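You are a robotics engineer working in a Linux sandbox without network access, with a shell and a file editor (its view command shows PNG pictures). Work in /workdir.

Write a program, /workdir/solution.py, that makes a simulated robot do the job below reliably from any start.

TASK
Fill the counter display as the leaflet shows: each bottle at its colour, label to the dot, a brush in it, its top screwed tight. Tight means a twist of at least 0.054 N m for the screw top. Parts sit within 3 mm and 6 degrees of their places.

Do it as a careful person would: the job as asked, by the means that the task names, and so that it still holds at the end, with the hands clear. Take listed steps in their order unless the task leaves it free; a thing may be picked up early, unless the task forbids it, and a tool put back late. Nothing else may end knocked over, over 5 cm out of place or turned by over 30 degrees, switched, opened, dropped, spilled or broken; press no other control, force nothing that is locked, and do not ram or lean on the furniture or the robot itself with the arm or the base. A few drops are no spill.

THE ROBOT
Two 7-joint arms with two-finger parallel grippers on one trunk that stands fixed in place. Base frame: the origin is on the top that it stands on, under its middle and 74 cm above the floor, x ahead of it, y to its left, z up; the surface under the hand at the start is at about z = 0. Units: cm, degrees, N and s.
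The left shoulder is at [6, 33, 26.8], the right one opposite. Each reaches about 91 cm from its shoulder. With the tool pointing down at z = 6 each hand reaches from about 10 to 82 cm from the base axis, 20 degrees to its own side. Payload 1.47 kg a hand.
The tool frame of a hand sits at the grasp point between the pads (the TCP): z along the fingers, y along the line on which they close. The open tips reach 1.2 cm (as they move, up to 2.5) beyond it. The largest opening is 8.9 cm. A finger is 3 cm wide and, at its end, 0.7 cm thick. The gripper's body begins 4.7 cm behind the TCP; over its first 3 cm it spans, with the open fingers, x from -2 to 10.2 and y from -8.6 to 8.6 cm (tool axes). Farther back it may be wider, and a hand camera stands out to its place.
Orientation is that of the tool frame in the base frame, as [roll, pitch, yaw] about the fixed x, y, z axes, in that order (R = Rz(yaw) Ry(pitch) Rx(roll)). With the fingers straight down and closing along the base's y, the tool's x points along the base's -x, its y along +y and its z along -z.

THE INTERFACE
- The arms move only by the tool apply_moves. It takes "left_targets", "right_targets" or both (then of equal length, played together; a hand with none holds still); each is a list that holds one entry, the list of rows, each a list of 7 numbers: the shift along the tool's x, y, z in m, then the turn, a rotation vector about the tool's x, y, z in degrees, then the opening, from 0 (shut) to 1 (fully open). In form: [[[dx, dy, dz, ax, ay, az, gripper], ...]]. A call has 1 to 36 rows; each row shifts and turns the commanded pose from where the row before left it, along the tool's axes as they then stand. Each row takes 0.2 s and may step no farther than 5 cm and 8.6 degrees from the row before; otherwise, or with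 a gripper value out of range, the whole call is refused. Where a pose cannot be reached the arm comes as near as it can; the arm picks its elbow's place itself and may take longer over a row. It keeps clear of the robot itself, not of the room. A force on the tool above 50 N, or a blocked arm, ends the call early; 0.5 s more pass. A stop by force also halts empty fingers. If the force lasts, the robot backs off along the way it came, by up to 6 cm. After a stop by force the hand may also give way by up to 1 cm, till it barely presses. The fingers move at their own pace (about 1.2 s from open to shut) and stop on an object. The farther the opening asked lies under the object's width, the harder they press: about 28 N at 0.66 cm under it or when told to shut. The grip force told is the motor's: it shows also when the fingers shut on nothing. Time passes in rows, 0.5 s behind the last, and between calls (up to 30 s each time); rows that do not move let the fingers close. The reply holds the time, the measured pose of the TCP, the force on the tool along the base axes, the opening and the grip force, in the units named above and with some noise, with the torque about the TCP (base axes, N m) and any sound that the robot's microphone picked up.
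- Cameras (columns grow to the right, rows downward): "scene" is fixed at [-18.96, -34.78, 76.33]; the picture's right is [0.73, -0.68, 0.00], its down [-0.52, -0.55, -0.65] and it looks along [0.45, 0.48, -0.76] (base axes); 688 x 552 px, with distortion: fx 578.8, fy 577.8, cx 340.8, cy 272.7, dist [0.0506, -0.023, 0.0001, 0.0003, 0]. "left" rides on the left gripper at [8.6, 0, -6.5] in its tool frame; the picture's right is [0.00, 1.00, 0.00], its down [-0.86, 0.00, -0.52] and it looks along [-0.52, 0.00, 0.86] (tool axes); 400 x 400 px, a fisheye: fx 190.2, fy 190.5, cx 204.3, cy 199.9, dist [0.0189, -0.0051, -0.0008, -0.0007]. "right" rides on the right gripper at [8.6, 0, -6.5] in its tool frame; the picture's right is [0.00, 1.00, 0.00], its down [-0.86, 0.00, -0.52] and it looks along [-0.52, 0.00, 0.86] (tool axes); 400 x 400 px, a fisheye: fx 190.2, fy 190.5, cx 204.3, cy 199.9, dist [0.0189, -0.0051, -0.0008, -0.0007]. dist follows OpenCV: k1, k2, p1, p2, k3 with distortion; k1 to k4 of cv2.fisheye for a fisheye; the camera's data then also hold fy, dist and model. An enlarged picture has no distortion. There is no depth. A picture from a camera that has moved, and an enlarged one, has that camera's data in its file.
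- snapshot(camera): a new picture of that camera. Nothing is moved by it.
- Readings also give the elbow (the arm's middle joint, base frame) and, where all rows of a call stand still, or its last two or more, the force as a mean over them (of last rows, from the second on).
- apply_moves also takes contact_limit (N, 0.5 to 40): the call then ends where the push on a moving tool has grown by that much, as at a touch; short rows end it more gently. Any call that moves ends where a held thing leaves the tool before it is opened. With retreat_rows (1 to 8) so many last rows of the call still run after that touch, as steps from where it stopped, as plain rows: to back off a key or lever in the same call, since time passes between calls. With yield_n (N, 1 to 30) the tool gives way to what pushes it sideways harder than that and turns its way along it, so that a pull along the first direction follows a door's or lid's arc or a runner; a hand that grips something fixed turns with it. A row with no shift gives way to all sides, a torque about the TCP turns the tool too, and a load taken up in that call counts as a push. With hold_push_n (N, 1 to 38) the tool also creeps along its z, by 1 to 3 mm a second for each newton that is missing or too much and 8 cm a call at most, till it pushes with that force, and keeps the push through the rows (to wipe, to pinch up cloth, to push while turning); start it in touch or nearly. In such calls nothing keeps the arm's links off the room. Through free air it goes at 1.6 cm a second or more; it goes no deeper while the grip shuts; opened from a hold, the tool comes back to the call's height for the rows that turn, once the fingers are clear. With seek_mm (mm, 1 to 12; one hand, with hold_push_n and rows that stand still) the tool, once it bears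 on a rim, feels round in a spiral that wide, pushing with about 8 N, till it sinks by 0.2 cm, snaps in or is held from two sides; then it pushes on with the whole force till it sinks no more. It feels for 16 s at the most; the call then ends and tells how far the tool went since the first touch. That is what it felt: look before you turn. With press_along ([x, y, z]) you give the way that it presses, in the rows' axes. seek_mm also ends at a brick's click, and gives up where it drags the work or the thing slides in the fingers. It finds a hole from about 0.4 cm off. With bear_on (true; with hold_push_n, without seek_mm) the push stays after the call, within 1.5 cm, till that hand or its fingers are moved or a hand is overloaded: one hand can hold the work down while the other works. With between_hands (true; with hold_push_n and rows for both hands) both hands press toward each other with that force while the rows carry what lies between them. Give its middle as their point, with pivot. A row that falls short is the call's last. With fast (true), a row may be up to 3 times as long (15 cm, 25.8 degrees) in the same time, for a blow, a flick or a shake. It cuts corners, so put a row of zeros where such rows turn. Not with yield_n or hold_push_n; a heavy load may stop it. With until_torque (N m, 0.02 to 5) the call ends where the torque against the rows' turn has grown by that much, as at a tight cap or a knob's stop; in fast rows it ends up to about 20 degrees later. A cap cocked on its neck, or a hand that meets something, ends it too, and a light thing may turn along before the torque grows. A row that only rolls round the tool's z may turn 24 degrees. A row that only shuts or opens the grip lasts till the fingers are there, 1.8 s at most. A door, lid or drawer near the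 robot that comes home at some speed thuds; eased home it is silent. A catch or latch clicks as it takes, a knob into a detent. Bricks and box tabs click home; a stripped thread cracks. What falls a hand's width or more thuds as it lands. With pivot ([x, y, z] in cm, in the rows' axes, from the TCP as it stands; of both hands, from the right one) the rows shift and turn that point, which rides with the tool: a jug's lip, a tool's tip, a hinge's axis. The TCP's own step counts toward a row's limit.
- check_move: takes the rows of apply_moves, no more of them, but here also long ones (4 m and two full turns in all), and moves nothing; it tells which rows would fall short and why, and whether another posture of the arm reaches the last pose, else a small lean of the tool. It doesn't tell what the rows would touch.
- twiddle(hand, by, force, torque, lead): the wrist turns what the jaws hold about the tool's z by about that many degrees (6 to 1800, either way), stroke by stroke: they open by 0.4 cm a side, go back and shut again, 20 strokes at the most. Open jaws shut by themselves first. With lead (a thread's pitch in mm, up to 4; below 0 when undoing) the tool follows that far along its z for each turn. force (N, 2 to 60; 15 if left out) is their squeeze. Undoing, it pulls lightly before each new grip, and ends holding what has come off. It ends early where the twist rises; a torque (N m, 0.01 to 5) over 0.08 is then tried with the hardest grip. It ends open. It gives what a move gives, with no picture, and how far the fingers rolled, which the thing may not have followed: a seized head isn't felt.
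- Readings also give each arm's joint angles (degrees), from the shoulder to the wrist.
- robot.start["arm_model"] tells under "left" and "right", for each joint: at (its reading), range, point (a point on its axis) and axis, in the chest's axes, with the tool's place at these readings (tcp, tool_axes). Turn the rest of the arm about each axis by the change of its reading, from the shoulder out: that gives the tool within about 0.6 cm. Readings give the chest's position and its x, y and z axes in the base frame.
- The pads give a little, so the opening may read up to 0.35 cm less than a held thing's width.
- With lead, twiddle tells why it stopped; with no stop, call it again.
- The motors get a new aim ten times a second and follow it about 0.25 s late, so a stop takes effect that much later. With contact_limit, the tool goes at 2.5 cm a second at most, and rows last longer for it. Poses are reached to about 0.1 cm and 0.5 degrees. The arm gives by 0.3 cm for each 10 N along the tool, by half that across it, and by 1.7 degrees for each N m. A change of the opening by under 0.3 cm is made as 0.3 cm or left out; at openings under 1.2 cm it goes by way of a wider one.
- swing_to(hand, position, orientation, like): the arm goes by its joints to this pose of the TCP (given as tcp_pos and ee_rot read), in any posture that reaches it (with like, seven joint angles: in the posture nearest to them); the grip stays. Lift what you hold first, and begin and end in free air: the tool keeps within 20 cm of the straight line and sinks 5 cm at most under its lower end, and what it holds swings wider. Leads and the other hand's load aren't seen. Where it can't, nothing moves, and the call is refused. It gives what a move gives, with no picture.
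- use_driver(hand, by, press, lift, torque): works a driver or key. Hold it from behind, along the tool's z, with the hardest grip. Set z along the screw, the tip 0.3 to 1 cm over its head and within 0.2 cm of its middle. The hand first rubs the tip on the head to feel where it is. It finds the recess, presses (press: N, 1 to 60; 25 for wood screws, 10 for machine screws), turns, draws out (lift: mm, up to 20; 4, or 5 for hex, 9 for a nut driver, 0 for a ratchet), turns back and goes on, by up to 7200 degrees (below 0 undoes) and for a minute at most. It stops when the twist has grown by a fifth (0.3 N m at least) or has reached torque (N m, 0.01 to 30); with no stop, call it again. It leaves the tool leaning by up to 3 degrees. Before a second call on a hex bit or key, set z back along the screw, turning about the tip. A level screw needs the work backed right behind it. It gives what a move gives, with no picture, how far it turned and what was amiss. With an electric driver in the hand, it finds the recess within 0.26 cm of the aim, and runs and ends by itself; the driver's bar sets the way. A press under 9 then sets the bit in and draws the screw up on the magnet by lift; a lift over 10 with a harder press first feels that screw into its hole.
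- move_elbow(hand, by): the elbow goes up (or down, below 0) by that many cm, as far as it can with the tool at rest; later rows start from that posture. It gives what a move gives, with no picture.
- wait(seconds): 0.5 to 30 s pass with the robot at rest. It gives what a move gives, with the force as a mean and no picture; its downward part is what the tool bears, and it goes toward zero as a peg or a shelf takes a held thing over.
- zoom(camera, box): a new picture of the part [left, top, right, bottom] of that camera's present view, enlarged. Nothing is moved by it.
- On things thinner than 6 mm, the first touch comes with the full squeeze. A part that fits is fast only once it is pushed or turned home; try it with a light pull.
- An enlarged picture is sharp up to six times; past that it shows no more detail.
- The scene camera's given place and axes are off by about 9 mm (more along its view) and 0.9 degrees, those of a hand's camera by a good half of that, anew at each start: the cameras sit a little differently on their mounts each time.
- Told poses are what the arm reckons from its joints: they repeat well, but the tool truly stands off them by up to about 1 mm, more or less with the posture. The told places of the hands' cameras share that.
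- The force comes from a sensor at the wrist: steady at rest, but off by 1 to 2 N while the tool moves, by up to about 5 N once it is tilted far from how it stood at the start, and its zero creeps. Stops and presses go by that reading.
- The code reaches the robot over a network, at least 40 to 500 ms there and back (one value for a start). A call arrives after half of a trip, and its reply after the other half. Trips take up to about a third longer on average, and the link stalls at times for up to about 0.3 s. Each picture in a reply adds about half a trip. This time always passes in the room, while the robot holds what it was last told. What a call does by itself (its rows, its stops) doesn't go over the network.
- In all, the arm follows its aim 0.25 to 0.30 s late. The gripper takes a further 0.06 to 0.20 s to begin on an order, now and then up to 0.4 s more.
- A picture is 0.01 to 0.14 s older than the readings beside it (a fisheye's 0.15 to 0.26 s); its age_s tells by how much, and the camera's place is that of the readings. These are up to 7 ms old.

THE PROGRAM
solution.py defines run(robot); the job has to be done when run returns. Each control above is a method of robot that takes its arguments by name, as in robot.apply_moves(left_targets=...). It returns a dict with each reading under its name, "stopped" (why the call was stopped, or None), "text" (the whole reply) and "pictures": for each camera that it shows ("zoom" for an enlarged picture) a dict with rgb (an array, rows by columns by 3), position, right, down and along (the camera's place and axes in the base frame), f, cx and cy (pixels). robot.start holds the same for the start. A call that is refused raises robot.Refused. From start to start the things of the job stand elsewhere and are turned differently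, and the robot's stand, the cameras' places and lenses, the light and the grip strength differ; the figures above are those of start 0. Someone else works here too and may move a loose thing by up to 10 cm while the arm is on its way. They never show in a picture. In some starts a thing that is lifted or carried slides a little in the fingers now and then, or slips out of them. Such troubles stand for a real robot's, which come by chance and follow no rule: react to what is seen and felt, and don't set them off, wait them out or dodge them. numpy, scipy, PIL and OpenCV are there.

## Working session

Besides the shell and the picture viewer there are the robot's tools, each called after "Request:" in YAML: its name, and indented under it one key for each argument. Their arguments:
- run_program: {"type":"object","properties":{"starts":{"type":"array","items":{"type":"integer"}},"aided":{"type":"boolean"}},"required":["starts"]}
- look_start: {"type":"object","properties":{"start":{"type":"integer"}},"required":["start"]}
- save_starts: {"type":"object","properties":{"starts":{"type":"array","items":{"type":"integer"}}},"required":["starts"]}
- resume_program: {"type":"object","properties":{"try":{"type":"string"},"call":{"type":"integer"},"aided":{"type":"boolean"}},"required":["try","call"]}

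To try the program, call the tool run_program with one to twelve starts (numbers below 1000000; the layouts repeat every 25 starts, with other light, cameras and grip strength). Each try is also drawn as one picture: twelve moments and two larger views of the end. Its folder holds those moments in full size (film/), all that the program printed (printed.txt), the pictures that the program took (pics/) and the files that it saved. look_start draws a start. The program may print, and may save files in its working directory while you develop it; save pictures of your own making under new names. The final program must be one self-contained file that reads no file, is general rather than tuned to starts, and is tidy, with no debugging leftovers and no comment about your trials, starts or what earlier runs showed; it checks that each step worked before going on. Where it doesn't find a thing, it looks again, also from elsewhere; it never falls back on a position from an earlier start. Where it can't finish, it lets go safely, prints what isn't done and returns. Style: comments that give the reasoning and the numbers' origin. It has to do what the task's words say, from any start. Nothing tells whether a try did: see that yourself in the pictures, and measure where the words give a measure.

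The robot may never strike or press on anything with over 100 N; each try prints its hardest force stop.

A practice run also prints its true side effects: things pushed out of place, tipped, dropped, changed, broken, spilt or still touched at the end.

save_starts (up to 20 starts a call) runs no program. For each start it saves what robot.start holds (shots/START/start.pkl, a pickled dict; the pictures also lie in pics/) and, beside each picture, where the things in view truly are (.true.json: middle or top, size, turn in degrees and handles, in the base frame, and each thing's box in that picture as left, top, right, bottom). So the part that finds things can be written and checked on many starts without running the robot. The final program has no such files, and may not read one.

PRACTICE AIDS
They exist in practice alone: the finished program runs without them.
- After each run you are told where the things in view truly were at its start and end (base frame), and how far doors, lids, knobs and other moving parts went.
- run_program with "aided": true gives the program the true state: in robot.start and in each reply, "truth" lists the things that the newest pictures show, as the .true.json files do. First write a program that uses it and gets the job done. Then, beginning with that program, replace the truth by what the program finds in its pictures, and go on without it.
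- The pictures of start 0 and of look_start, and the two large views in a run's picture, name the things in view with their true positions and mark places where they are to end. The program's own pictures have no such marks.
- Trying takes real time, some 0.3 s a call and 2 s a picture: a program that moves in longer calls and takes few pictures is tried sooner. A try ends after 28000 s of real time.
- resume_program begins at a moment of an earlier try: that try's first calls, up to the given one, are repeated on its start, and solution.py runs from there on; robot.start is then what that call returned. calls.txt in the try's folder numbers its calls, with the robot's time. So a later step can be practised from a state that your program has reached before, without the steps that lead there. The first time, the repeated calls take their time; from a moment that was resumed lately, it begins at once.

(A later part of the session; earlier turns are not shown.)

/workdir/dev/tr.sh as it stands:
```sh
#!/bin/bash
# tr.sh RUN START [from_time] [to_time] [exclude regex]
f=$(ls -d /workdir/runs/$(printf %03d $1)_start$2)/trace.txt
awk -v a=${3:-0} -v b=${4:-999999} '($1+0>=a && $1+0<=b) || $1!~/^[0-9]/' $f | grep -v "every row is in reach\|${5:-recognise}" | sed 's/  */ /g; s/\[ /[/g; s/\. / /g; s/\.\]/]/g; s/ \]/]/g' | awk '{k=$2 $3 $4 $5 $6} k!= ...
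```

```bash
cd /workdir && W=200 dev/tr.sh 26 14 200 760 'recognise\|marks\|found\|plan\|mount\|block\|spots\|screw' | head -70;  W=250 dev/tr.sh 26 9 566 586
```

```text
260 TAKE bottle 0 [5.67 62.4 1.85] left lean 0.03 [-91 -24 0 161 0 43 -7]
266 confirm bottle 0.78 [-0.04 0.05 0] 1.87 0.88
273 gripped bottle left 2.8 [-0 0.06 0.03]
274 PUT home 2.3 [9.72 11.42 1.2] [80 -48 0 173 0 55 89]
281 dots [0, 1] [0.1 0.06 0] -0.0
288 feel bottle 0.92
292 TEXT apply_moves ['the left tool went since the first touch: [0.03, 0.08, -0.89]', 'stopped in row 2 (left hand): it sank and bears again, or is held from two sides; the commanded pose is now the 
292 sought [0.09 -0.04 0] [0.1 -0 -0.01]
296 DONE bottle 1 (array([0.07, 0.05, 0.65]), 9.0, 0)
315 TAKE bottle 1 [12.23 -8.25 1.85] right lean 15.0 [74 -17 -8 154 7 56 -151]
332 confirm bottle 0.92 [0.02 0.05 0] 0.03 0.97
338 gripped bottle right 2.8 [-0.01 -0.02 0.03]
339 PUT home 2.3 [14.57 12.14 1.2] [61 5 25 132 -25 43 94]
347 dots [1, 2] [-0.08 -0.06 0] -0.01
355 feel bottle 0.03
358 DONE bottle 2 (array([-0.04, -0 , 0.65]), 9.0, 0)
371 TAKE bottle 5 [25.15 -15.54 1.85] right lean 0.03 [24 -35 21 167 16 47 126]
376 confirm bottle 0.86 [-0.08 0.08 0] 0.09 0.87
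382 gripped bottle right 2.8 [-0.03 -0.01 -0.02]
383 PUT home 2.3 [34.39 15.36 1.2] [60 24 0 104 -0 53 141]
387 dots [4, 5] [-0.01 -0.08 0] -0.0
394 feel bottle 0.89
397 TEXT apply_moves ['the right tool went since the first touch: [-0.04, -0.03, -0.88]', 'stopped in row 2 (right hand): it sank and bears again, or is held from two sides; the commanded pose is now 
397 sought [-0.01 -0.01 0.01] [-0 -0.1 -0.03]
400 DONE bottle 3 (array([0.01, 0.06, 0.65]), 9.0, 0)
400 TAKE brush 0 [26.77 0.92 5.5] right lean 0.03 [59 -7 -0 139 -0 48 112]
418 confirm brush 0.87 [-0.24 -0.18 -0] 0.0 0.87
424 gripped brush right 1.2 [0.01 0.02 -0.11]
426 PUT home 2.3 [9.7 11.5 1.9] [85 0 -0 128 0 51 151]
429 dots [0, 1] [0.01 0.05 0] 0.02
435 feel brush 0.0 0.0 0.0
438 DONE brush 1 (array([-0.01, 0.06, -2.1]), -121.0, 0)
438 TAKE brush 1 [22.81 1.47 5.5] right lean 0.03 [64 -10 -0 142 -0 48 162]
458 confirm brush 0.89 [-0.28 -0.19 -0] 0.0 0.87
465 gripped brush right 1.2 [0.07 -0.03 0.01]
467 PUT home 2.3 [14.64 12.23 1.9] [79 3 0 126 -0 51 160]
471 dots [0, 1, 2] [0.01 -0.01 0] 0.02
478 feel brush 0.0 0.0 -0.03
481 DONE brush 2 (array([-0.03, -0.04, -2.1]), -88.0, 0)
481 TAKE brush 5 [22.32 -1.99 5.5] right lean 0.03 [62 -17 -0 148 -0 48 145]
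499 confirm brush 0.9 [-0.38 -0.25 -0] 0.0 0.87
505 gripped brush right 1.16 [0 0.02 0]
507 PUT home 2.3 [34.38 15.4 1.9] [60 21 -0 101 0 58 126]
510 dots [3, 4, 5] [0 -0.04 0] 0.0
517 feel brush 0.0 0.0 -0.02
520 DONE brush 3 (array([0.03, 0.06, -2.1]), -78.0, 0)
525 TAKE top 0 [31.87 28.61 0.95] right lean 90.0 [67 47 0 69 -0 63 149]
531 confirm top 0.9 [-0.01 0.08 0] 0.17 0.86
537 gripped top right 1.88 [0.01 -0.05 0.02]
538 PUT lie 2.3 [40.26 4.32 0.95] [49 19 0 116 -0 45 -50]
556 set down top -0.01 [-0.3 -0.2 0.5]
559 TAKE top 0 [40 6 0.95] right lean 58.0 [60 45 2 74 -20 87 -31]
566 confirm top 0.89 [0.22 -0 0] 0.43 0.49
572 gripped top right 1.88 [-0.01 -0 0.05]
573 PUT home 2.3 [9.69 11.48 5.5] [-13 -72 99 103 15 82 100]
592 TROUBLE there is no free way for the right arm
592 PUT stand 2.3 [13 -12 0] [-27 -9 49 159 48 80 -163]
612 set down top -0.08 [-0.1 -1.2 -0.3]
626 TAKE top 0 [25.6 32.42 0.95] right lean 90.0 [73 51 -0 62 0 66 -113]
635 confirm top 0.95 [0.06 0.03 0] 0.04 0.86
642 gripped top right 1.88 [0.04 -0.04 -0.04]
643 PUT lie 2.3 [40.2 4.31 0.95] [49 18 0 116 -0 45 132]
661 set down top 0.0 [-0.1 0.2 0]
664 TAKE top 0 [40 6 0.95] left lean 58.0 [-15 -5 41 151 68 32 64]
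680 confirm top 0.8 [-0.19 -0.23 0] 0.2 0.5
686 gripped top left 1.16 [-0 0.01 -0.03]
688 TROUBLE a top isn't where it was
712 TAKE top 0 [38.07 31.85 0.95] right lean 58.0 [83 54 -11 65 -26 59 -85]
727 confirm top 0.94 [0.18 0.02 0] 0.12 0.49
727 TROUBLE the top is turned otherwise than it seemed
567 confirm top 0.91 [0.08 0.11 0] 0.15 0.86
567 TEXT check_move ["right hand would fall short: row 4, 5 (row 4: the arm would meet the robot's body; short by 1.8 cm and 0.0 degrees; another posture of the arm reaches the last pose)"]
567 TROUBLE the right arm would fall short from this posture
567 plan home 2.3
567 TAKE top 1 [21.61 26.75 1.7] right lean 0.03 [75 35 0 88 -0 57 -150]
571 REFUSED swing_to it found no way there; nothing moved [21.77 -25 0 55 0 35 0] [107.2, -24.9, 0.0, 54.8, 0.8, 35.1, -0.5] [90.8, 23.8, 3.2, 108.1, -1.8, 48.3, -106.7]
571 TROUBLE there is no free way for the left arm
586 marks top [2.7 nan]
586 plan lie 2.3
586 TAKE top 1 [33.14 26.03 0.95] right lean 90.0 [65 43 -0 77 0 60 80]
 File "solution.py", line 2489, in run
 try: main(robot)
 ~~~~^^^^^^^
 File "solution.py", line 2446, in run
 File "solution.py", line 2515, in do
 STEPS[kind]=n; self.step(kind)
 File "solution.py", line 2404, in step
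 File "solution.py", line 2334, in bring
 k = self.pocket_for(thing)
 File "solution.py", line 2326, in pocket_for
 return free[0]
 ~~~~^^^
IndexError: list index out of range
```

```bash
cd /workdir; ls; wc -l src/*.py; cat src/00_head.py src/10_geometry.py src/15_things.py
```

```text
dev
pics
runs
shots
solution.py
src
src_bak1
src_bak2
start0
view
    34 src/00_head.py
   146 src/10_geometry.py
    67 src/15_things.py
   121 src/20_picture.py
   112 src/25_fitting.py
   148 src/30_arm.py
   142 src/40_hand.py
   429 src/50_room.py
    74 src/60_display.py
    61 src/65_map.py
   149 src/66_close.py
   230 src/70_eyes.py
   200 src/80_plan.py
   284 src/85_work.py
   255 src/90_job.py
  2452 total
"""Fill the counter display: six bottles, their brushes, their tops, then the header card.

Units are cm, degrees, N and N m, in the base frame unless a name says otherwise.
"""

import contextlib
import copy
import heapq
import itertools
from functools import cached_property

import cv2
import numpy as np
from scipy import ndimage
from scipy.optimize import least_squares, linear_sum_assignment
from scipy.spatial.transform import Rotation


class Trouble(Exception):
    """A step didn't go as planned; the job looks again and makes a new plan."""


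class Refusal(Trouble):
    """The robot refused a call, and nothing has moved."""


class Missing(Trouble):
    """A thing isn't where it was; it is likely to be near a place."""

    def __init__(self, thing, near):
        super().__init__(f"a {thing.kind} isn't where it was")
        self.thing, self.near = thing, near


# ======================================================================================
# Geometry
# ======================================================================================

UP = np.array([0.0, 0.0, 1.0])


def vec(*numbers):
    return np.array(numbers, float)


def norm(v):
    return np.linalg.norm(v, axis=-1)


def unit(v):
    return v / np.maximum(norm(v), 1e-9)[..., None]


def wrap(degrees):
    return (degrees + 180.0) % 360.0 - 180.0


def heading(v):
    return float(np.degrees(np.arctan2(v[1], v[0])))


def level(yaw):
    """The level unit vector with this heading."""
    return vec(np.cos(np.radians(yaw)), np.sin(np.radians(yaw)), 0.0)


def rot(axis, degrees):
    """The turn about the x, y or z axis; an array of angles gives an array of matrices."""
    a = np.radians(degrees)
    k = "xyz".index(axis)
    i, j = (k + 1) % 3, (k + 2) % 3
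    R = np.zeros(np.shape(a) + (3, 3))
    R[..., k, k] = 1.0
    R[..., i, i] = R[..., j, j] = np.cos(a)
    R[..., j, i] = np.sin(a)
    R[..., i, j] = -np.sin(a)
    return R


def turn(rotvec):
    return Rotation.from_rotvec(rotvec, degrees=True).as_matrix()


def rotvec(R):
    return Rotation.from_matrix(R).as_rotvec(degrees=True)


def tool_down(yaw, tilt=0.0, roll=0.0):
    """Fingers down, the camera's side toward the heading yaw.

    A positive tilt leans the tool about its closing line so that the camera rises.
    """
    return rot("z", yaw) @ np.diag([1.0, -1.0, -1.0]) @ rot("y", tilt) @ rot("x", roll)


class Pose:
    """A frame: its place p and its axes, the columns of R."""

    def __init__(self, p=(0, 0, 0), R=None):
        self.p = np.array(p, float)
        self.R = np.eye(3) if R is None else np.array(R, float)

    def __matmul__(self, other):
        return Pose(self.at(other.p), self.R @ other.R)

    def inverse(self):
        return Pose(-self.p @ self.R, self.R.T)

    def at(self, points):
        return np.asarray(points, float) @ self.R.T + self.p

    def local(self, points):
        return (np.asarray(points, float) - self.p) @ self.R

    def shifted(self, by):
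        return Pose(self.p + by, self.R)

    def raised(self, by):
        return self.shifted(UP * by)

    def toward(self, other, share):
        return Pose(self.p + share * (other.p - self.p),
                    self.R @ turn(share * rotvec(self.R.T @ other.R)))

    def gap(self, other):
        """The distance and the angle to another pose."""
        return float(norm(other.p - self.p)), float(norm(rotvec(self.R.T @ other.R)))

    @property
    def yaw(self):
        return heading(self.R[:, 0])

    @property
    def is_upright(self):
        return self.R[2, 2] > 0.9


def upright(p, yaw=0.0):
    return Pose(p, rot("z", yaw))


def along_path(poses, step=2.5, angle=12.0):
    """The poses with others filled in, so that no step is longer than given."""
    out = [poses[0]]
    for a, b in zip(poses, poses[1:]):
        distance, turned = a.gap(b)
        n = int(max(1, np.ceil(distance / step), np.ceil(turned / angle)))
        out += [a.toward(b, (i + 1) / n) for i in range(n)]
    return out


def grid(*axes):
    """All points with these x, y and z values, indexed in that order."""
    return np.stack(np.meshgrid(*axes, indexing="ij"), axis=-1).astype(float)


def box_corners(size):
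    return grid(*[(-side / 2, side / 2) for side in size]).reshape(-1, 3)


class Solids:
    """Boxes as (pose, size, rounding); the rounding of their upright edges makes cylinders."""

    def __init__(self, boxes):
        self.axes = np.hstack([pose.R for pose, _, _ in boxes])
        self.offset = np.hstack([pose.p @ pose.R for pose, _, _ in boxes])
        self.half = np.array([size for _, size, _ in boxes], float) / 2
        self.rounding = np.array([rounding for _, _, rounding in boxes], float)

    def distance(self, points):
        """From each point to the nearest box; negative inside one."""
        local = points @ self.axes - self.offset
        d = np.abs(local.reshape(points.shape[:-1] + self.half.shape)) - self.half
        dx, dy, dz = d[..., 0] + self.rounding, d[..., 1] + self.rounding, d[..., 2]
        side = (np.sqrt(np.maximum(dx, 0) ** 2 + np.maximum(dy, 0) ** 2)
                + np.minimum(np.maximum(dx, dy), 0) - self.rounding)
        return (np.sqrt(np.maximum(side, 0) ** 2 + np.maximum(dz, 0) ** 2)
                + np.minimum(np.maximum(side, dz), 0)).min(axis=-1)


# ======================================================================================
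# The things of the job. Their sizes were measured in enlarged pictures.
# ======================================================================================

# Each thing's frame has its origin under its middle and z along its upright axis. A
# bottle's label and the card's print face -y. The display's origin lies under the middle
# of its row of dots, which runs along x; the pockets and the slot lie behind it, at +y.
DISPLAY_TOP = 2.2
DOT_RADIUS = 0.9
DOTS = vec(*[(5.0 * (k - 2.5), 0.0, DISPLAY_TOP) for k in range(6)])
POCKETS = DOTS + (0.0, 3.2, -1.0)   # the middles of their floors
SLOT = vec(0.0, 7.42, 0.8)
RACK_TOP = 5.0
RACK_HOLES = vec(*[(3.5 * i, 4.0 * j, 0.8) for i in (-1, 0, 1) for j in (-0.5, 0.5)])

BOTTLE_WIDTH, BOTTLE_HEIGHT = 2.8, 4.9
TOP_WIDTH, TOP_LENGTH = 1.9, 3.4
HEAD_WIDTH, BRUSH_LENGTH = 1.2, 5.2
CARD_LENGTH, CARD_THICKNESS, CARD_HEIGHT = 16.0, 0.2, 11.0
WIDTHS = {"bottle": BOTTLE_WIDTH, "top": TOP_WIDTH, "brush": HEAD_WIDTH, "card": CARD_THICKNESS}

# Boxes as (middle, size, rounding of the upright edges).
SHAPES = {
    "display": [((0, 3.3, 1.1), (32, 10, DISPLAY_TOP), 0)],
    "rack": [((0, 0, 2.5), (11.5, 8, RACK_TOP), 0)],
    "rest": [((0, 0, 0.9), (18, 4, 1.8), 0)],
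    "card": [((0, 0, 5.5), (CARD_LENGTH, CARD_THICKNESS, CARD_HEIGHT), 0)],
    "bottle": [((0, 0, 1.85), (BOTTLE_WIDTH, BOTTLE_WIDTH, 3.7), 0.3),
               ((0, 0, 4.3), (1.4, 1.4, 1.2), 0.7)],
    "brush": [((0, 0, 4.7), (HEAD_WIDTH, HEAD_WIDTH, 1.0), 0.6),
              ((0, 0, 2.1), (0.4, 0.4, 4.2), 0.2)],
    "top": [((0, 0, 1.7), (TOP_WIDTH, TOP_WIDTH, TOP_LENGTH), 0.95)],
}

# Balls (x, y, z, radius) that cover a thing while it is carried.
LOAD_BALLS = {
    "card": [(x, 0, z, 1.0) for x in np.linspace(-7.3, 7.3, 7) for z in (0.8, 4, 7, 10.2)],
    "bottle": [(0, 0, 1.7, 2.3), (0, 0, 4.2, 0.9)],
    "brush": [(0, 0, z, 0.6) for z in (0.5, 2, 3.4, 4.7)],
    "top": [(0, 0, 1.0, 1.3), (0, 0, 2.4, 1.3)],
}


class Thing:
    def __init__(self, kind, pose, base=None):
        self.kind, self.pose = kind, pose
        self.base = base        # the rack, rest or display in which it sits
        self.home = None        # the number of its pocket, once it is in the display
        self.colour = None
        self.is_tight = False
        self.troubles = 0
        # How plainly each side shows its label or open end (see MARKS); NaN till it is seen.
        self.marks = np.full({"bottle": 4, "top": 2}.get(kind, 1), np.nan)

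    @property
    def is_oriented(self):
        return self.marks[0] >= 1 or not np.isnan(self.marks[1:]).any()

    def boxes(self):
        return [(self.pose @ Pose(middle), size, rounding)
                for middle, size, rounding in SHAPES[self.kind]]

    @property
    def middle(self):
        return self.pose.at(SHAPES[self.kind][0][0])
```

```bash
cd /workdir; cat src/85_work.py
```

```text
# ======================================================================================
# Taking and putting
# ======================================================================================

# Where a thing's foot sits in the display, and how high above that it would meet the rim
# which it has to pass: a pocket's, a neck's, a brush's head or the slot's.
SEAT_HEIGHTS = {"bottle": 1.2, "brush": 1.9, "top": 5.5}
RIMS = {"bottle": 1.0, "brush": 4.2, "top": 1.6, "card": DISPLAY_TOP - SLOT[2]}
SLIDE = 1.0     # room for a load that has slid down in the fingers

# The task asks for 0.054 N m, and the torque reads to 0.015. The thread runs freely for
# nearly two turns; then its twist rises to 0.1 within 25 degrees, where it bottoms out.
SNUG, TIGHT = 0.03, 0.085


def seat_of(kind, k):
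    return SLOT if kind == "card" else vec(*POCKETS[k][:2], SEAT_HEIGHTS[kind])


def tries(spread, pitch, count):
    """Shifts along two axes, the likeliest first for errors of this spread."""
    steps = pitch * np.arange(-8, 9)
    shifts = grid(steps, steps).reshape(-1, 2)
    return shifts[np.argsort(norm(shifts / spread), kind="stable")[:count]]


class Worker:
    def __init__(self, room, mover, eyes):
        self.room, self.mover, self.eyes = room, mover, eyes

    def grasp(self, hand, thing, tool):
        """From over a thing, go down and shut the fingers on it."""
        hand.move(backed(tool, HOVER - 2), rest=0)
        if hand.move(tool, contact_limit=5) and hand.pose.gap(tool)[0] > 0.3:
            hand.move(backed(tool), rest=0)
            raise Missing(thing, thing.middle)
        hand.grip(max(WIDTHS[thing.kind] - 0.8, 0))
        dbg("gripped", thing.kind, hand.side, hand.opening, tool.local(hand.pose.p))  # DBG
        if not hand.holds(WIDTHS[thing.kind]):
            hand.grip(OPEN[thing.kind])
            hand.move(backed(tool), rest=0)
            raise Missing(thing, thing.middle)
        # The pads centre the thing between them, but along them it stays where it was.
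        hand.hold = (tool.inverse() @ thing.pose).shifted(-tool.local(hand.pose.p) * (1, 0, 1))
        hand.load, hand.has_missed = thing, False

    def take(self, thing, hand, posture, grasp):
        hand.grip(OPEN[thing.kind])
        self.mover.go(hand, posture, backed(thing.pose @ grasp), thing.middle)
        hand.move(backed(thing.pose @ grasp), rest=0)
        is_card = thing.kind == "card"
        picture = hand.zoom(thing.pose.at(CORES[thing.kind].mean(axis=0)), 9 if is_card else 4)
        try:
            self.eyes.confirm(picture, thing)
            if read_marks(picture, thing):
                raise Trouble(f"the {thing.kind} is turned otherwise than it seemed")
            tool = thing.pose @ grasp
            hand.check_reach(backed(tool), tool, tool.raised(lift_of(thing.kind)))
            self.grasp(hand, thing, tool)
        except Missing:
            hand.failed_postures.append(posture)
            raise
        thing.base = thing.home = None
        hand.move(tool.raised(lift_of(thing.kind)), step=2.5, rest=0)
        hand.zoom(hand.pose.at(hand.hold.at(CORES[thing.kind].mean(axis=0))), 3.5)  # DBG

    @staticmethod
    def let_go(hand, kind):
        hand.load = None
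        hand.grip(LET_GO[kind])
        hand.move(backed(hand.aim, 3), step=1.5, rest=0)
        hand.move(backed(hand.aim, HOVER - 3), rest=0)

    def carry(self, hand, posture, place):
        """Bring the load over a place; gives the tool's pose for that place."""
        tool = place @ hand.hold.inverse()
        self.mover.go(hand, posture, tool.raised(lift_of(hand.load.kind)), tool.p)
        hand.move(tool.raised(lift_of(hand.load.kind)), rest=0)
        hand.check_reach(tool, backed(tool))
        hand.zoom(hand.pose.at(hand.hold.at(CORES[hand.load.kind].mean(axis=0))), 3.5)  # DBG
        return tool

    @staticmethod
    def touch_down(hand, tool, rim=0.0, limit=3.0, step=0.18):
        """Go down to just under a pose, slowly from where the load may meet a rim.

        Gives how far over the pose the hand has stopped.
        """
        slow_from = tool.raised(rim + SLIDE)
        if hand.aim.p[2] < slow_from.p[2] + 0.1 or not hand.move(slow_from, step=0.5, rest=0,
                                                                 contact_limit=4):
            hand.move(tool.raised(-0.5), step=step, contact_limit=limit)
        return hand.pose.p[2] - tool.p[2]

    def set_down(self, hand, posture, place):
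        thing = hand.load
        height = self.touch_down(hand, self.carry(hand, posture, place))
        dbg("set down", thing.kind, height, hand.reading("wrist_force"))  # DBG
        thing.pose = place
        self.let_go(hand, thing.kind)

    def insert(self, hand, posture, place, k):
        """Put the load into the display, which is measured again from right over the place."""
        thing, display = hand.load, self.room.all("display")[0]
        seat = display.pose.inverse() @ place
        self.carry(hand, posture, place)
        self.eyes.measure_display(hand, seat.p)
        place = display.pose @ seat
        over = (place @ hand.hold.inverse()).raised(lift_of(thing.kind))
        hand.move(over, rest=0)
        try:
            {"bottle": self.sink_in, "brush": self.dip_in, "top": self.cap,
             "card": self.slot_in}[thing.kind](hand, place)
        except Trouble:
            hand.has_missed = True
            hand.move(hand.aim.raised(over.p[2] - hand.aim.p[2]), rest=0)
            raise
        thing.pose, thing.base, thing.home = place, display, k
        self.let_go(hand, thing.kind)

    def tighten(self, top, hand, posture, place, grasp):
        """Take hold from right above of a top that sits on its bottle, and screw it on."""
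        display = self.room.all("display")[0]
        seat = display.pose.inverse() @ place
        hand.grip(LET_GO["top"])
        self.mover.go(hand, posture, backed(place @ grasp), place.p)
        self.eyes.measure_display(hand, seat.p)
        top.pose = display.pose @ seat
        hand.check_reach(backed(top.pose @ grasp), top.pose @ grasp)
        self.grasp(hand, top, top.pose @ grasp)
        hand.load = None    # the bottle bears it
        try:
            self.screw(hand, top)
        finally:
            self.let_go(hand, "top")

    def sink_in(self, hand, place):
        """A bottle that lands on its pocket's rim feels round till it sinks by the depth."""
        tool = place @ hand.hold.inverse()
        height = self.touch_down(hand, tool, RIMS["bottle"])
        dbg("feel bottle", height)  # DBG
        if height > 0.6:
            hand.seek(0.6)
            dbg("  sought", tool.local(hand.pose.p), rotvec(tool.R.T @ hand.pose.R))  # DBG
            if hand.pose.p[2] - tool.p[2] > height - 0.6:
                raise Trouble("the bottle doesn't go into its pocket")

    def dip_in(self, hand, place):
        """A brush is too slender to feel round with: where it lands, try a little beside it."""
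        tool = place @ hand.hold.inverse()
        # The pads fix the brush's place across them; along them it is known less well.
        along_pads = np.cross(tool.R[:, 1], UP)
        for along, across in tries((1.0, 0.55), 0.25, 19):
            aim = tool.shifted(along * along_pads + across * tool.R[:, 1])
            hand.move(aim.raised(RIMS["brush"] + SLIDE), rest=0)
            height = self.touch_down(hand, aim, RIMS["brush"], step=0.35)
            dbg("feel brush", along, across, height)  # DBG
            if height < 1.2:
                return
            hand.move(aim.raised(RIMS["brush"] + SLIDE), rest=0)
        raise Trouble("the brush doesn't go into the bottle")

    def cap(self, hand, place):
        """Get a top over the brush's head and onto the neck.

        The thread takes hold at once, so that lifting the top then would pull the bottle out.
        To be sure of each height, a touch on the head first tells how far the top has slid.
        """
        tool = place @ hand.hold.inverse()
        beside = tool.shifted(0.8 * tool.R[:, 1])
        hand.move(beside.raised(HOVER - 1), rest=0)
        slid = self.touch_down(hand, beside.raised(RIMS["top"]))
        if slid < -0.4:
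            raise Trouble("the top meets no brush's head")
        tool = tool.raised(slid)
        hand.move(hand.aim.raised(0.5), tool.raised(RIMS["top"] + 0.5))
        heights = [np.inf, self.touch_down(hand, tool, RIMS["top"])]
        dbg("feel top", slid, heights[-1])  # DBG
        # It may come to rest on the head, on the neck, or with its bore's chamfer on either.
        while heights[-1] > 0.2:
            if heights[-1] > heights[-2] - 0.1:
                raise Trouble("the top doesn't go onto the neck")
            hand.seek(0.5)
            heights.append(hand.pose.p[2] - tool.p[2])
            dbg("  sought", heights[-1], tool.local(hand.pose.p), rotvec(tool.R.T @ hand.pose.R))  # DBG

    def slot_in(self, hand, place):
        """The slot is only 0.1 cm wider and longer than the card, so one corner goes in first.

        With that corner drawn against the slot's end, the other one just clears the rim.
        """
        rim, half = place.raised(RIMS["card"]), vec(CARD_LENGTH / 2, 0, 0)

        def tool(end, lean, inset, across, depth, yaw=0.0):
            """One corner leads by a lean, so far from its end of the slot and under the rim."""
            corner = Pose(end * half + (-end * inset, across, -depth),
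                          rot("z", yaw) @ rot("y", end * lean))
            return rim @ corner @ Pose(-end * half) @ hand.hold.inverse()

        def corner(end):
            return rim.local((hand.pose @ hand.hold).at(end * half))

        # Touching the display beside the slot tells how the card now sits in the fingers.
        end = np.sign(hand.hold.R[0, 0])
        hand.move(tool(-end, 6, 0, 0.7, -8), rest=0)
        heights = {}
        for each in (-end, end):
            hand.move(tool(each, 6, 0, 0.7, -SLIDE - 0.8), rest=0)
            hand.move(tool(each, 6, 0, 0.7, 1.3), step=0.1, contact_limit=1.5)
            heights[each] = corner(each)[2]
            hand.move(hand.aim.raised(1.0), rest=0)
        droop = np.degrees((heights[1] - heights[-1]) / CARD_LENGTH)
        dbg("card heights", heights, droop)  # DBG
        hand.hold = hand.hold @ Pose((0, 0, -(heights[1] + heights[-1]) / 2), rot("y", droop))

        for _, across in tries((0.01, 1.0), 0.08, 11):
            hand.move(tool(end, 6, 1.5, across, -0.45), rest=0)
            hand.move(tool(end, 6, 1.5, across, 0.5), step=0.08, contact_limit=1.5)
            dbg("corner", across, corner(end))  # DBG
            if corner(end)[2] < -0.3:
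                break
        else:
            raise Trouble("the card's corner doesn't find the slot")
        if not hand.move(tool(end, 6, -1.2, across, 0.5), step=0.08, contact_limit=2):
            raise Trouble("the card's corner doesn't find the slot's end")
        wall = CARD_LENGTH / 2 - end * corner(end)[0]
        dbg("wall", wall, corner(end), hand.reading("wrist_force"))  # DBG
        for press, yaw in ((0.12, 0), (0.2, 0), (0.15, 0.4), (0.15, -0.4), (0.3, 0)):
            hand.move(tool(end, 3.5, wall - press, across, 0.5, yaw), angle=1.0)
            dbg("  pressed", hand.reading("wrist_force"), hand.reading("ft_torque"))  # DBG
            hand.move(tool(end, 0, wall - press, across, 0.5, yaw), angle=0.25, contact_limit=3.5)
            dbg("level", press, yaw, corner(end), corner(-end), hand.reading("wrist_force"), hand.reading("ft_torque"))  # DBG
            if corner(-end)[2] < -0.3:
                hand.move(tool(end, 0, wall, across, 0.6, yaw))
                height = self.touch_down(hand, tool(end, 0, wall, across, RIMS["card"], yaw), 0, 5, 0.12)
                dbg("card down", height, hand.reading("wrist_force"), hand.reading("ft_torque"))  # DBG
                if height < 0.2:
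                    return
        raise Trouble("the card doesn't go down into the slot")

    def screw(self, hand, top):
        """Turn the top, stroke by stroke, until it is tight; a light push follows the thread."""
        obstacles = self.mover.obstacles(hand, skip=[top])
        balls = hand_balls(LET_GO["top"])

        def twist():
            return -float(hand.reading("ft_torque") @ hand.pose.R[:, 2])

        def stroke(by):
            return [hand.aim @ upright((0, 0, 0), angle) for angle in np.linspace(0, by, 4)[1:]]

        def room_to_roll(way):
            room = obstacles.free_roll(hand.posture, balls, way)
            while room > 0 and not hand.reaches(*stroke(way * room)):
                room -= 15 * (1 + room // 90)
            return max(room, 0)

        hand.move(hand.aim, rest=2)
        slack, room, turned = twist(), room_to_roll(1), 0.0
        while turned < 1000:
            load = twist() - slack
            dbg("screw", turned, room, round(load, 3), hand.reading("wrist_force"), hand.pose.p[2])  # DBG
            if load > TIGHT:
                # The twist has turned the bottle to the end of its play in the pocket.
                hand.move(*stroke(-4.0))
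                top.is_tight = True
                return
            if room < 10:
                hand.grip(LET_GO["top"])
                room = room_to_roll(-1)
                if room < 30:
                    raise Trouble("there is no room to turn the top")
                hand.move(*stroke(-room), angle=23.5, rest=2)
                slack = twist()
                hand.grip(TOP_WIDTH - 0.8)
                continue
            # The arm runs on for a quarter of a second after a stop, so it turns slowly,
            # and by small steps at rest once the twist rises.
            start, by = hand.pose, 5.0 if load > SNUG else min(room, 165)
            hand.move(*stroke(by), angle=5.0, rest=2, until_torque=0.05, hold_push_n=3)
            rolled = max((start.inverse() @ hand.pose).yaw, 2.0)
            turned, room = turned + rolled, room - rolled
        raise Trouble("the top doesn't get tight")
```

```bash
cd /workdir; cat src/90_job.py
```

```text
# ======================================================================================
# Finding the things, at first and again
# ======================================================================================

# The leaflet's steps in their order, and how many things each of them takes.
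STEPS = {"bottle": 6, "brush": 6, "top": 6, "card": 1}


class Finder:
    def __init__(self, room, mover, eyes):
        self.room, self.mover, self.eyes = room, mover, eyes

    def lacks(self, *kinds):
        return any(len(self.room.all(kind)) < STEPS[kind] for kind in kinds)

    def look_round(self):
        """Find the display, learn the cameras on it, and map the table on both sides."""
        room, eyes = self.room, self.eyes
        for hand in room.hands:
            hand.move(hand.aim.raised(max(33 - hand.aim.p[2], 0)), rest=0)
            eyes.add(hand.snapshot())
        display = eyes.find_display()
        for hand in sorted(room.hands, key=self.mover.cost_of):
            display = eyes.learn_camera(hand, display)
            side = np.sign(hand.arm.shoulder[1])
            for x, y in ((46, 8), (46, 32), (42, 54), (22, 38)):
                eyes.overview(x, display.p[1] + side * y, hands=[hand])
            eyes.overview(12, side * 14, hands=[hand])
        room.things = [Thing("display", display)]
        table = TableMap(eyes.survey)
        self.find_blocks(table)
        room.furniture.carve(eyes.survey, room.things)
        self.find_small_things(table)
        room.furniture.carve(eyes.survey, room.things)

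    def find_blocks(self, table, kinds=("rack", "rest"), near=None):
        """Find the rack with its brushes and the rest with its card, or note that they moved."""
        for kind in kinds:
            known = self.room.all(kind)
            others = [thing for thing in self.room.things
                      if thing not in known and thing.base not in known]
            pose = table.find_block(kind, others, near, 15)
            if pose is not None and known:
                if abs(wrap(pose.yaw - known[0].pose.yaw)) > 90:
                    pose = pose @ upright((0, 0, 0), 180)
                self.room.shift(known[0], pose)
            elif pose is not None:
                block = Thing(kind, pose)
                rider, seats = ("brush", RACK_HOLES) if kind == "rack" else ("card", [UP * 0.6])
                self.room.things += [block] + [Thing(rider, pose @ Pose(p), block) for p in seats]

    def find_at(self, spot):
        """Look closely at a spot. Tells if a thing was there that wasn't known."""
        thing = self.eyes.examine(spot * (1, 1, 0))
        if thing is None or not self.lacks(thing.kind) or any(
                norm(thing.middle - other.middle) < 1.5 for other in self.room.things):
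            return False
        dbg("found", thing.kind, thing.middle, thing.pose.R[2, 2], truth_of(thing.kind, thing.middle))  # DBG
        self.room.things.append(thing)
        return True

    def find_small_things(self, table, near=None, most_misses=8):
        spots = table.spots(self.room.things)
        dbg("spots", np.array([score for score, _ in spots[:18]]))  # DBG
        for _, spot in spots:
            if not self.lacks("bottle", "brush", "top") or most_misses == 0:
                break
            is_near = near is None or norm((spot - near)[:2]) < 16
            if is_near and all(norm((thing.middle - spot)[:2]) > 2.2 for thing in self.room.things):
                most_misses -= not self.find_at(spot)

    def map_again(self, near=None):
        """A new map, about a place or of the whole table."""
        self.eyes.survey = []
        if near is None:
            middle = self.room.all("display")[0].middle[1]
            places = [(x, middle + y) for y in range(-42, 43, 21) for x in (14, 30, 46)]
        else:
            x, y = np.clip(near[0], 14, 36), near[1]
            places = [(x - 6, y - 14), (x + 10, y - 10), (x, y), (x + 10, y + 10), (x - 6, y + 14)]
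        for x, y in places:
            self.eyes.overview(x, y)
        self.room.furniture.carve(self.eyes.survey, self.room.things)
        return TableMap(self.eyes.survey)

    def search_table(self):
        table = self.map_again()
        self.find_blocks(table, [kind for kind in ("rack", "rest") if not self.room.all(kind)])
        self.find_small_things(table, most_misses=12)

    def find_again(self, thing, near):
        """A thing may have been moved by 10 cm, or have dropped from the hand."""
        if thing.kind == "display":
            self.room.shift(thing, self.eyes.find_display(thing.pose))
            return
        if thing.base is not None and thing.home is None:
            block, before = thing.base, thing.base.pose
            self.find_blocks(self.map_again(block.middle), [block.kind], block.pose.p)
            if thing.troubles < 3 or before.gap(block.pose)[0] > 0.5:
                return
        self.room.things.remove(thing)
        if not self.find_at(near):
            self.find_small_things(self.map_again(near), near, most_misses=3)


# ======================================================================================
# The job
# ======================================================================================

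class Job:
    def __init__(self, robot):
        self.link = Link(robot)
        self.room = Room([Hand(self.link, side) for side in ("left", "right")])
        self.mover = Mover(self.room)
        self.eyes = Eyes(self.room, self.mover)
        self.finder = Finder(self.room, self.mover, self.eyes)
        self.worker = Worker(self.room, self.mover, self.eyes)

    def done(self, kind):
        return [thing for thing in self.room.all(kind)
                if thing.home is not None and (kind != "top" or thing.is_tight)]

    def pocket_for(self, thing):
        """A bottle goes by its colour; brushes and tops go into the next open bottle."""
        others = self.room.all(thing.kind)
        free = sorted(set(range(len(POCKETS))) - {other.home for other in others})
        if thing.kind != "bottle":
            if _S.get("few"): free = [k for k in free if k in {b.home for b in self.room.all("bottle")}]  # DBG
            return free[0]
        loose = [bottle for bottle in others if bottle.home is None]
        dots = vec(*[np.median(self.eyes.dot_colours[k], axis=0) for k in free])
        _, best = linear_sum_assignment(norm(vec(*[b.colour for b in loose])[:, None] - dots))
        return free[best[loose.index(thing)]]

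    def bring(self, thing):
        """One move of a thing: into the display if that can be done, else to a free place."""
        k = self.pocket_for(thing)
        hand = next((hand for hand in self.room.hands if hand.load is thing), None)
        if hand is None:
            self.eyes.study(thing)
            planner = Planner(self.room, self.mover, thing, seat_of(thing.kind, k))
            plan = planner.best_take()
            if plan is None:    # more pictures may show more room, or the thing as it really is
                self.finder.map_again(thing.middle)
                raise Missing(thing, thing.middle)
            hand, posture, grasp = plan
            dbg("TAKE", thing.kind, k, thing.middle, hand.side, "lean", np.degrees(np.arccos(-grasp.R[2, 2] * 0.9999999)), posture.round())  # DBG
            self.worker.take(thing, hand, posture, grasp)
        planner = Planner(self.room, self.mover, thing, seat_of(thing.kind, k))
        plans = list(itertools.product(LIMITS, planner.goals()))
        # What didn't get home may sit askew in the fingers; it is better taken anew.
        for limit, goal in sorted(plans, key=lambda plan: hand.has_missed and plan[1] == "home"):
            plan = planner.best_put(hand, hand.hold.inverse(), goal, limit + 0.4)
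            if plan: dbg("PUT", goal, limit, plan[1].p, plan[0].round())  # DBG
            if plan and goal == "home":
                return self.worker.insert(hand, *plan, k)
            if plan:
                return self.worker.set_down(hand, *plan)
        return self.put_aside(hand)

    def put_aside(self, hand):
        """Set a load down at any free place, as it is."""
        planner = Planner(self.room, self.mover, hand.load, None)
        for goal in ("stand", "lie")[:2 - hand.load.pose.is_upright]:
            for _, posture, place in planner.puts(hand, hand.hold.inverse(), goal):
                return self.worker.set_down(hand, posture, place)
        raise Trouble(f"there is no place for the {hand.load.kind}")

    def tighten(self, top):
        planner = Planner(self.room, self.mover, top, seat_of("top", top.home))
        _, grasp = next(grasps("top", Pose()))
        plans = [(cost + self.mover.cost_of(hand), hand, posture, place)
                 for hand in self.room.hands for cost, posture, place
                 in itertools.islice(planner.puts(hand, grasp, "screw"), 1)]
        if not plans:
            raise Trouble("no hand can turn a top")
        dbg("TIGHTEN", [(round(p[0], 1), p[1].side, p[2].round()) for p in plans])  # DBG
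        self.worker.tighten(top, *min(plans, key=lambda plan: plan[0])[1:], grasp)

    def next_thing(self, kind):
        """What a hand holds; else the nearest thing, leaving those that gave trouble for last."""
        here = (self.mover.working or self.room.hands[0]).pose.p
        held = [hand.load for hand in self.room.hands if hand.load is not None]
        waiting = held or [thing for thing in self.room.all(kind) if thing not in self.done(kind)]
        return min(waiting, default=None,
                   key=lambda thing: (thing.troubles, thing.home is None, norm(thing.middle - here)))

    def step(self, kind):
        """One of the leaflet's steps. After any trouble it looks again and plans anew."""
        missing, searches, troubles = None, 0, 0
        for _ in range(70):
            thing, count = self.next_thing(kind), len(self.done(kind))
            if count == STEPS[kind]:
                return
            if troubles > 12 or (thing is None and searches > 2):
                break
            try:
                if missing is not None:
                    missing, lost = None, missing
                    self.finder.find_again(lost.thing, lost.near)
                elif thing is None or (self.finder.lacks(kind) and searches == 0):
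                    searches += 1
                    self.finder.search_table()
                elif thing.home is not None:
                    self.tighten(thing)
                else:
                    self.bring(thing)
            except Trouble as trouble:
                dbg("TROUBLE", trouble); dump(self, "trouble")  # DBG
                missing = trouble if isinstance(trouble, Missing) else None
                troubles += 1
                if thing is not None:
                    thing.troubles += 1
            if len(self.done(kind)) > count:
                dbg("DONE", kind, count + 1, truth_of(kind, thing.middle))  # DBG
                searches = troubles = 0
                for hand in self.room.hands:
                    hand.failed_postures = []
        raise Trouble(f"a {kind} can't be found or brought to its place")

    def do(self):
        for tries_left in (2, 1, 0):
            try:
                self.finder.look_round()
                break
            except Trouble as trouble:
                dbg("TROUBLE", trouble)  # DBG
                self.eyes.forget()
                if not tries_left:
                    raise
        dump(self, "seen")  # DBG
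        for kind in STEPS:
            self.step(kind)

    def withdraw(self):
        """Set down what is still held, and take both arms up and away from the table."""
        for hand in self.room.hands:
            with contextlib.suppress(Trouble):
                if hand.load is not None:
                    self.put_aside(hand)
        for hand in sorted(self.room.hands, key=self.mover.cost_of):
            with contextlib.suppress(Trouble):
                self.mover.park(hand, vec(60, 0, 0))


def run(robot):
    job = Job(robot)
    try:
        job.do()
        print("The display is filled.")
    except Trouble as trouble:
        left = [f"{count - len(job.done(kind))} x {kind}" for kind, count in STEPS.items()
                if len(job.done(kind)) < count]
        print(f"Not done: {', '.join(left)}, as {trouble}.")
    job.withdraw()
```

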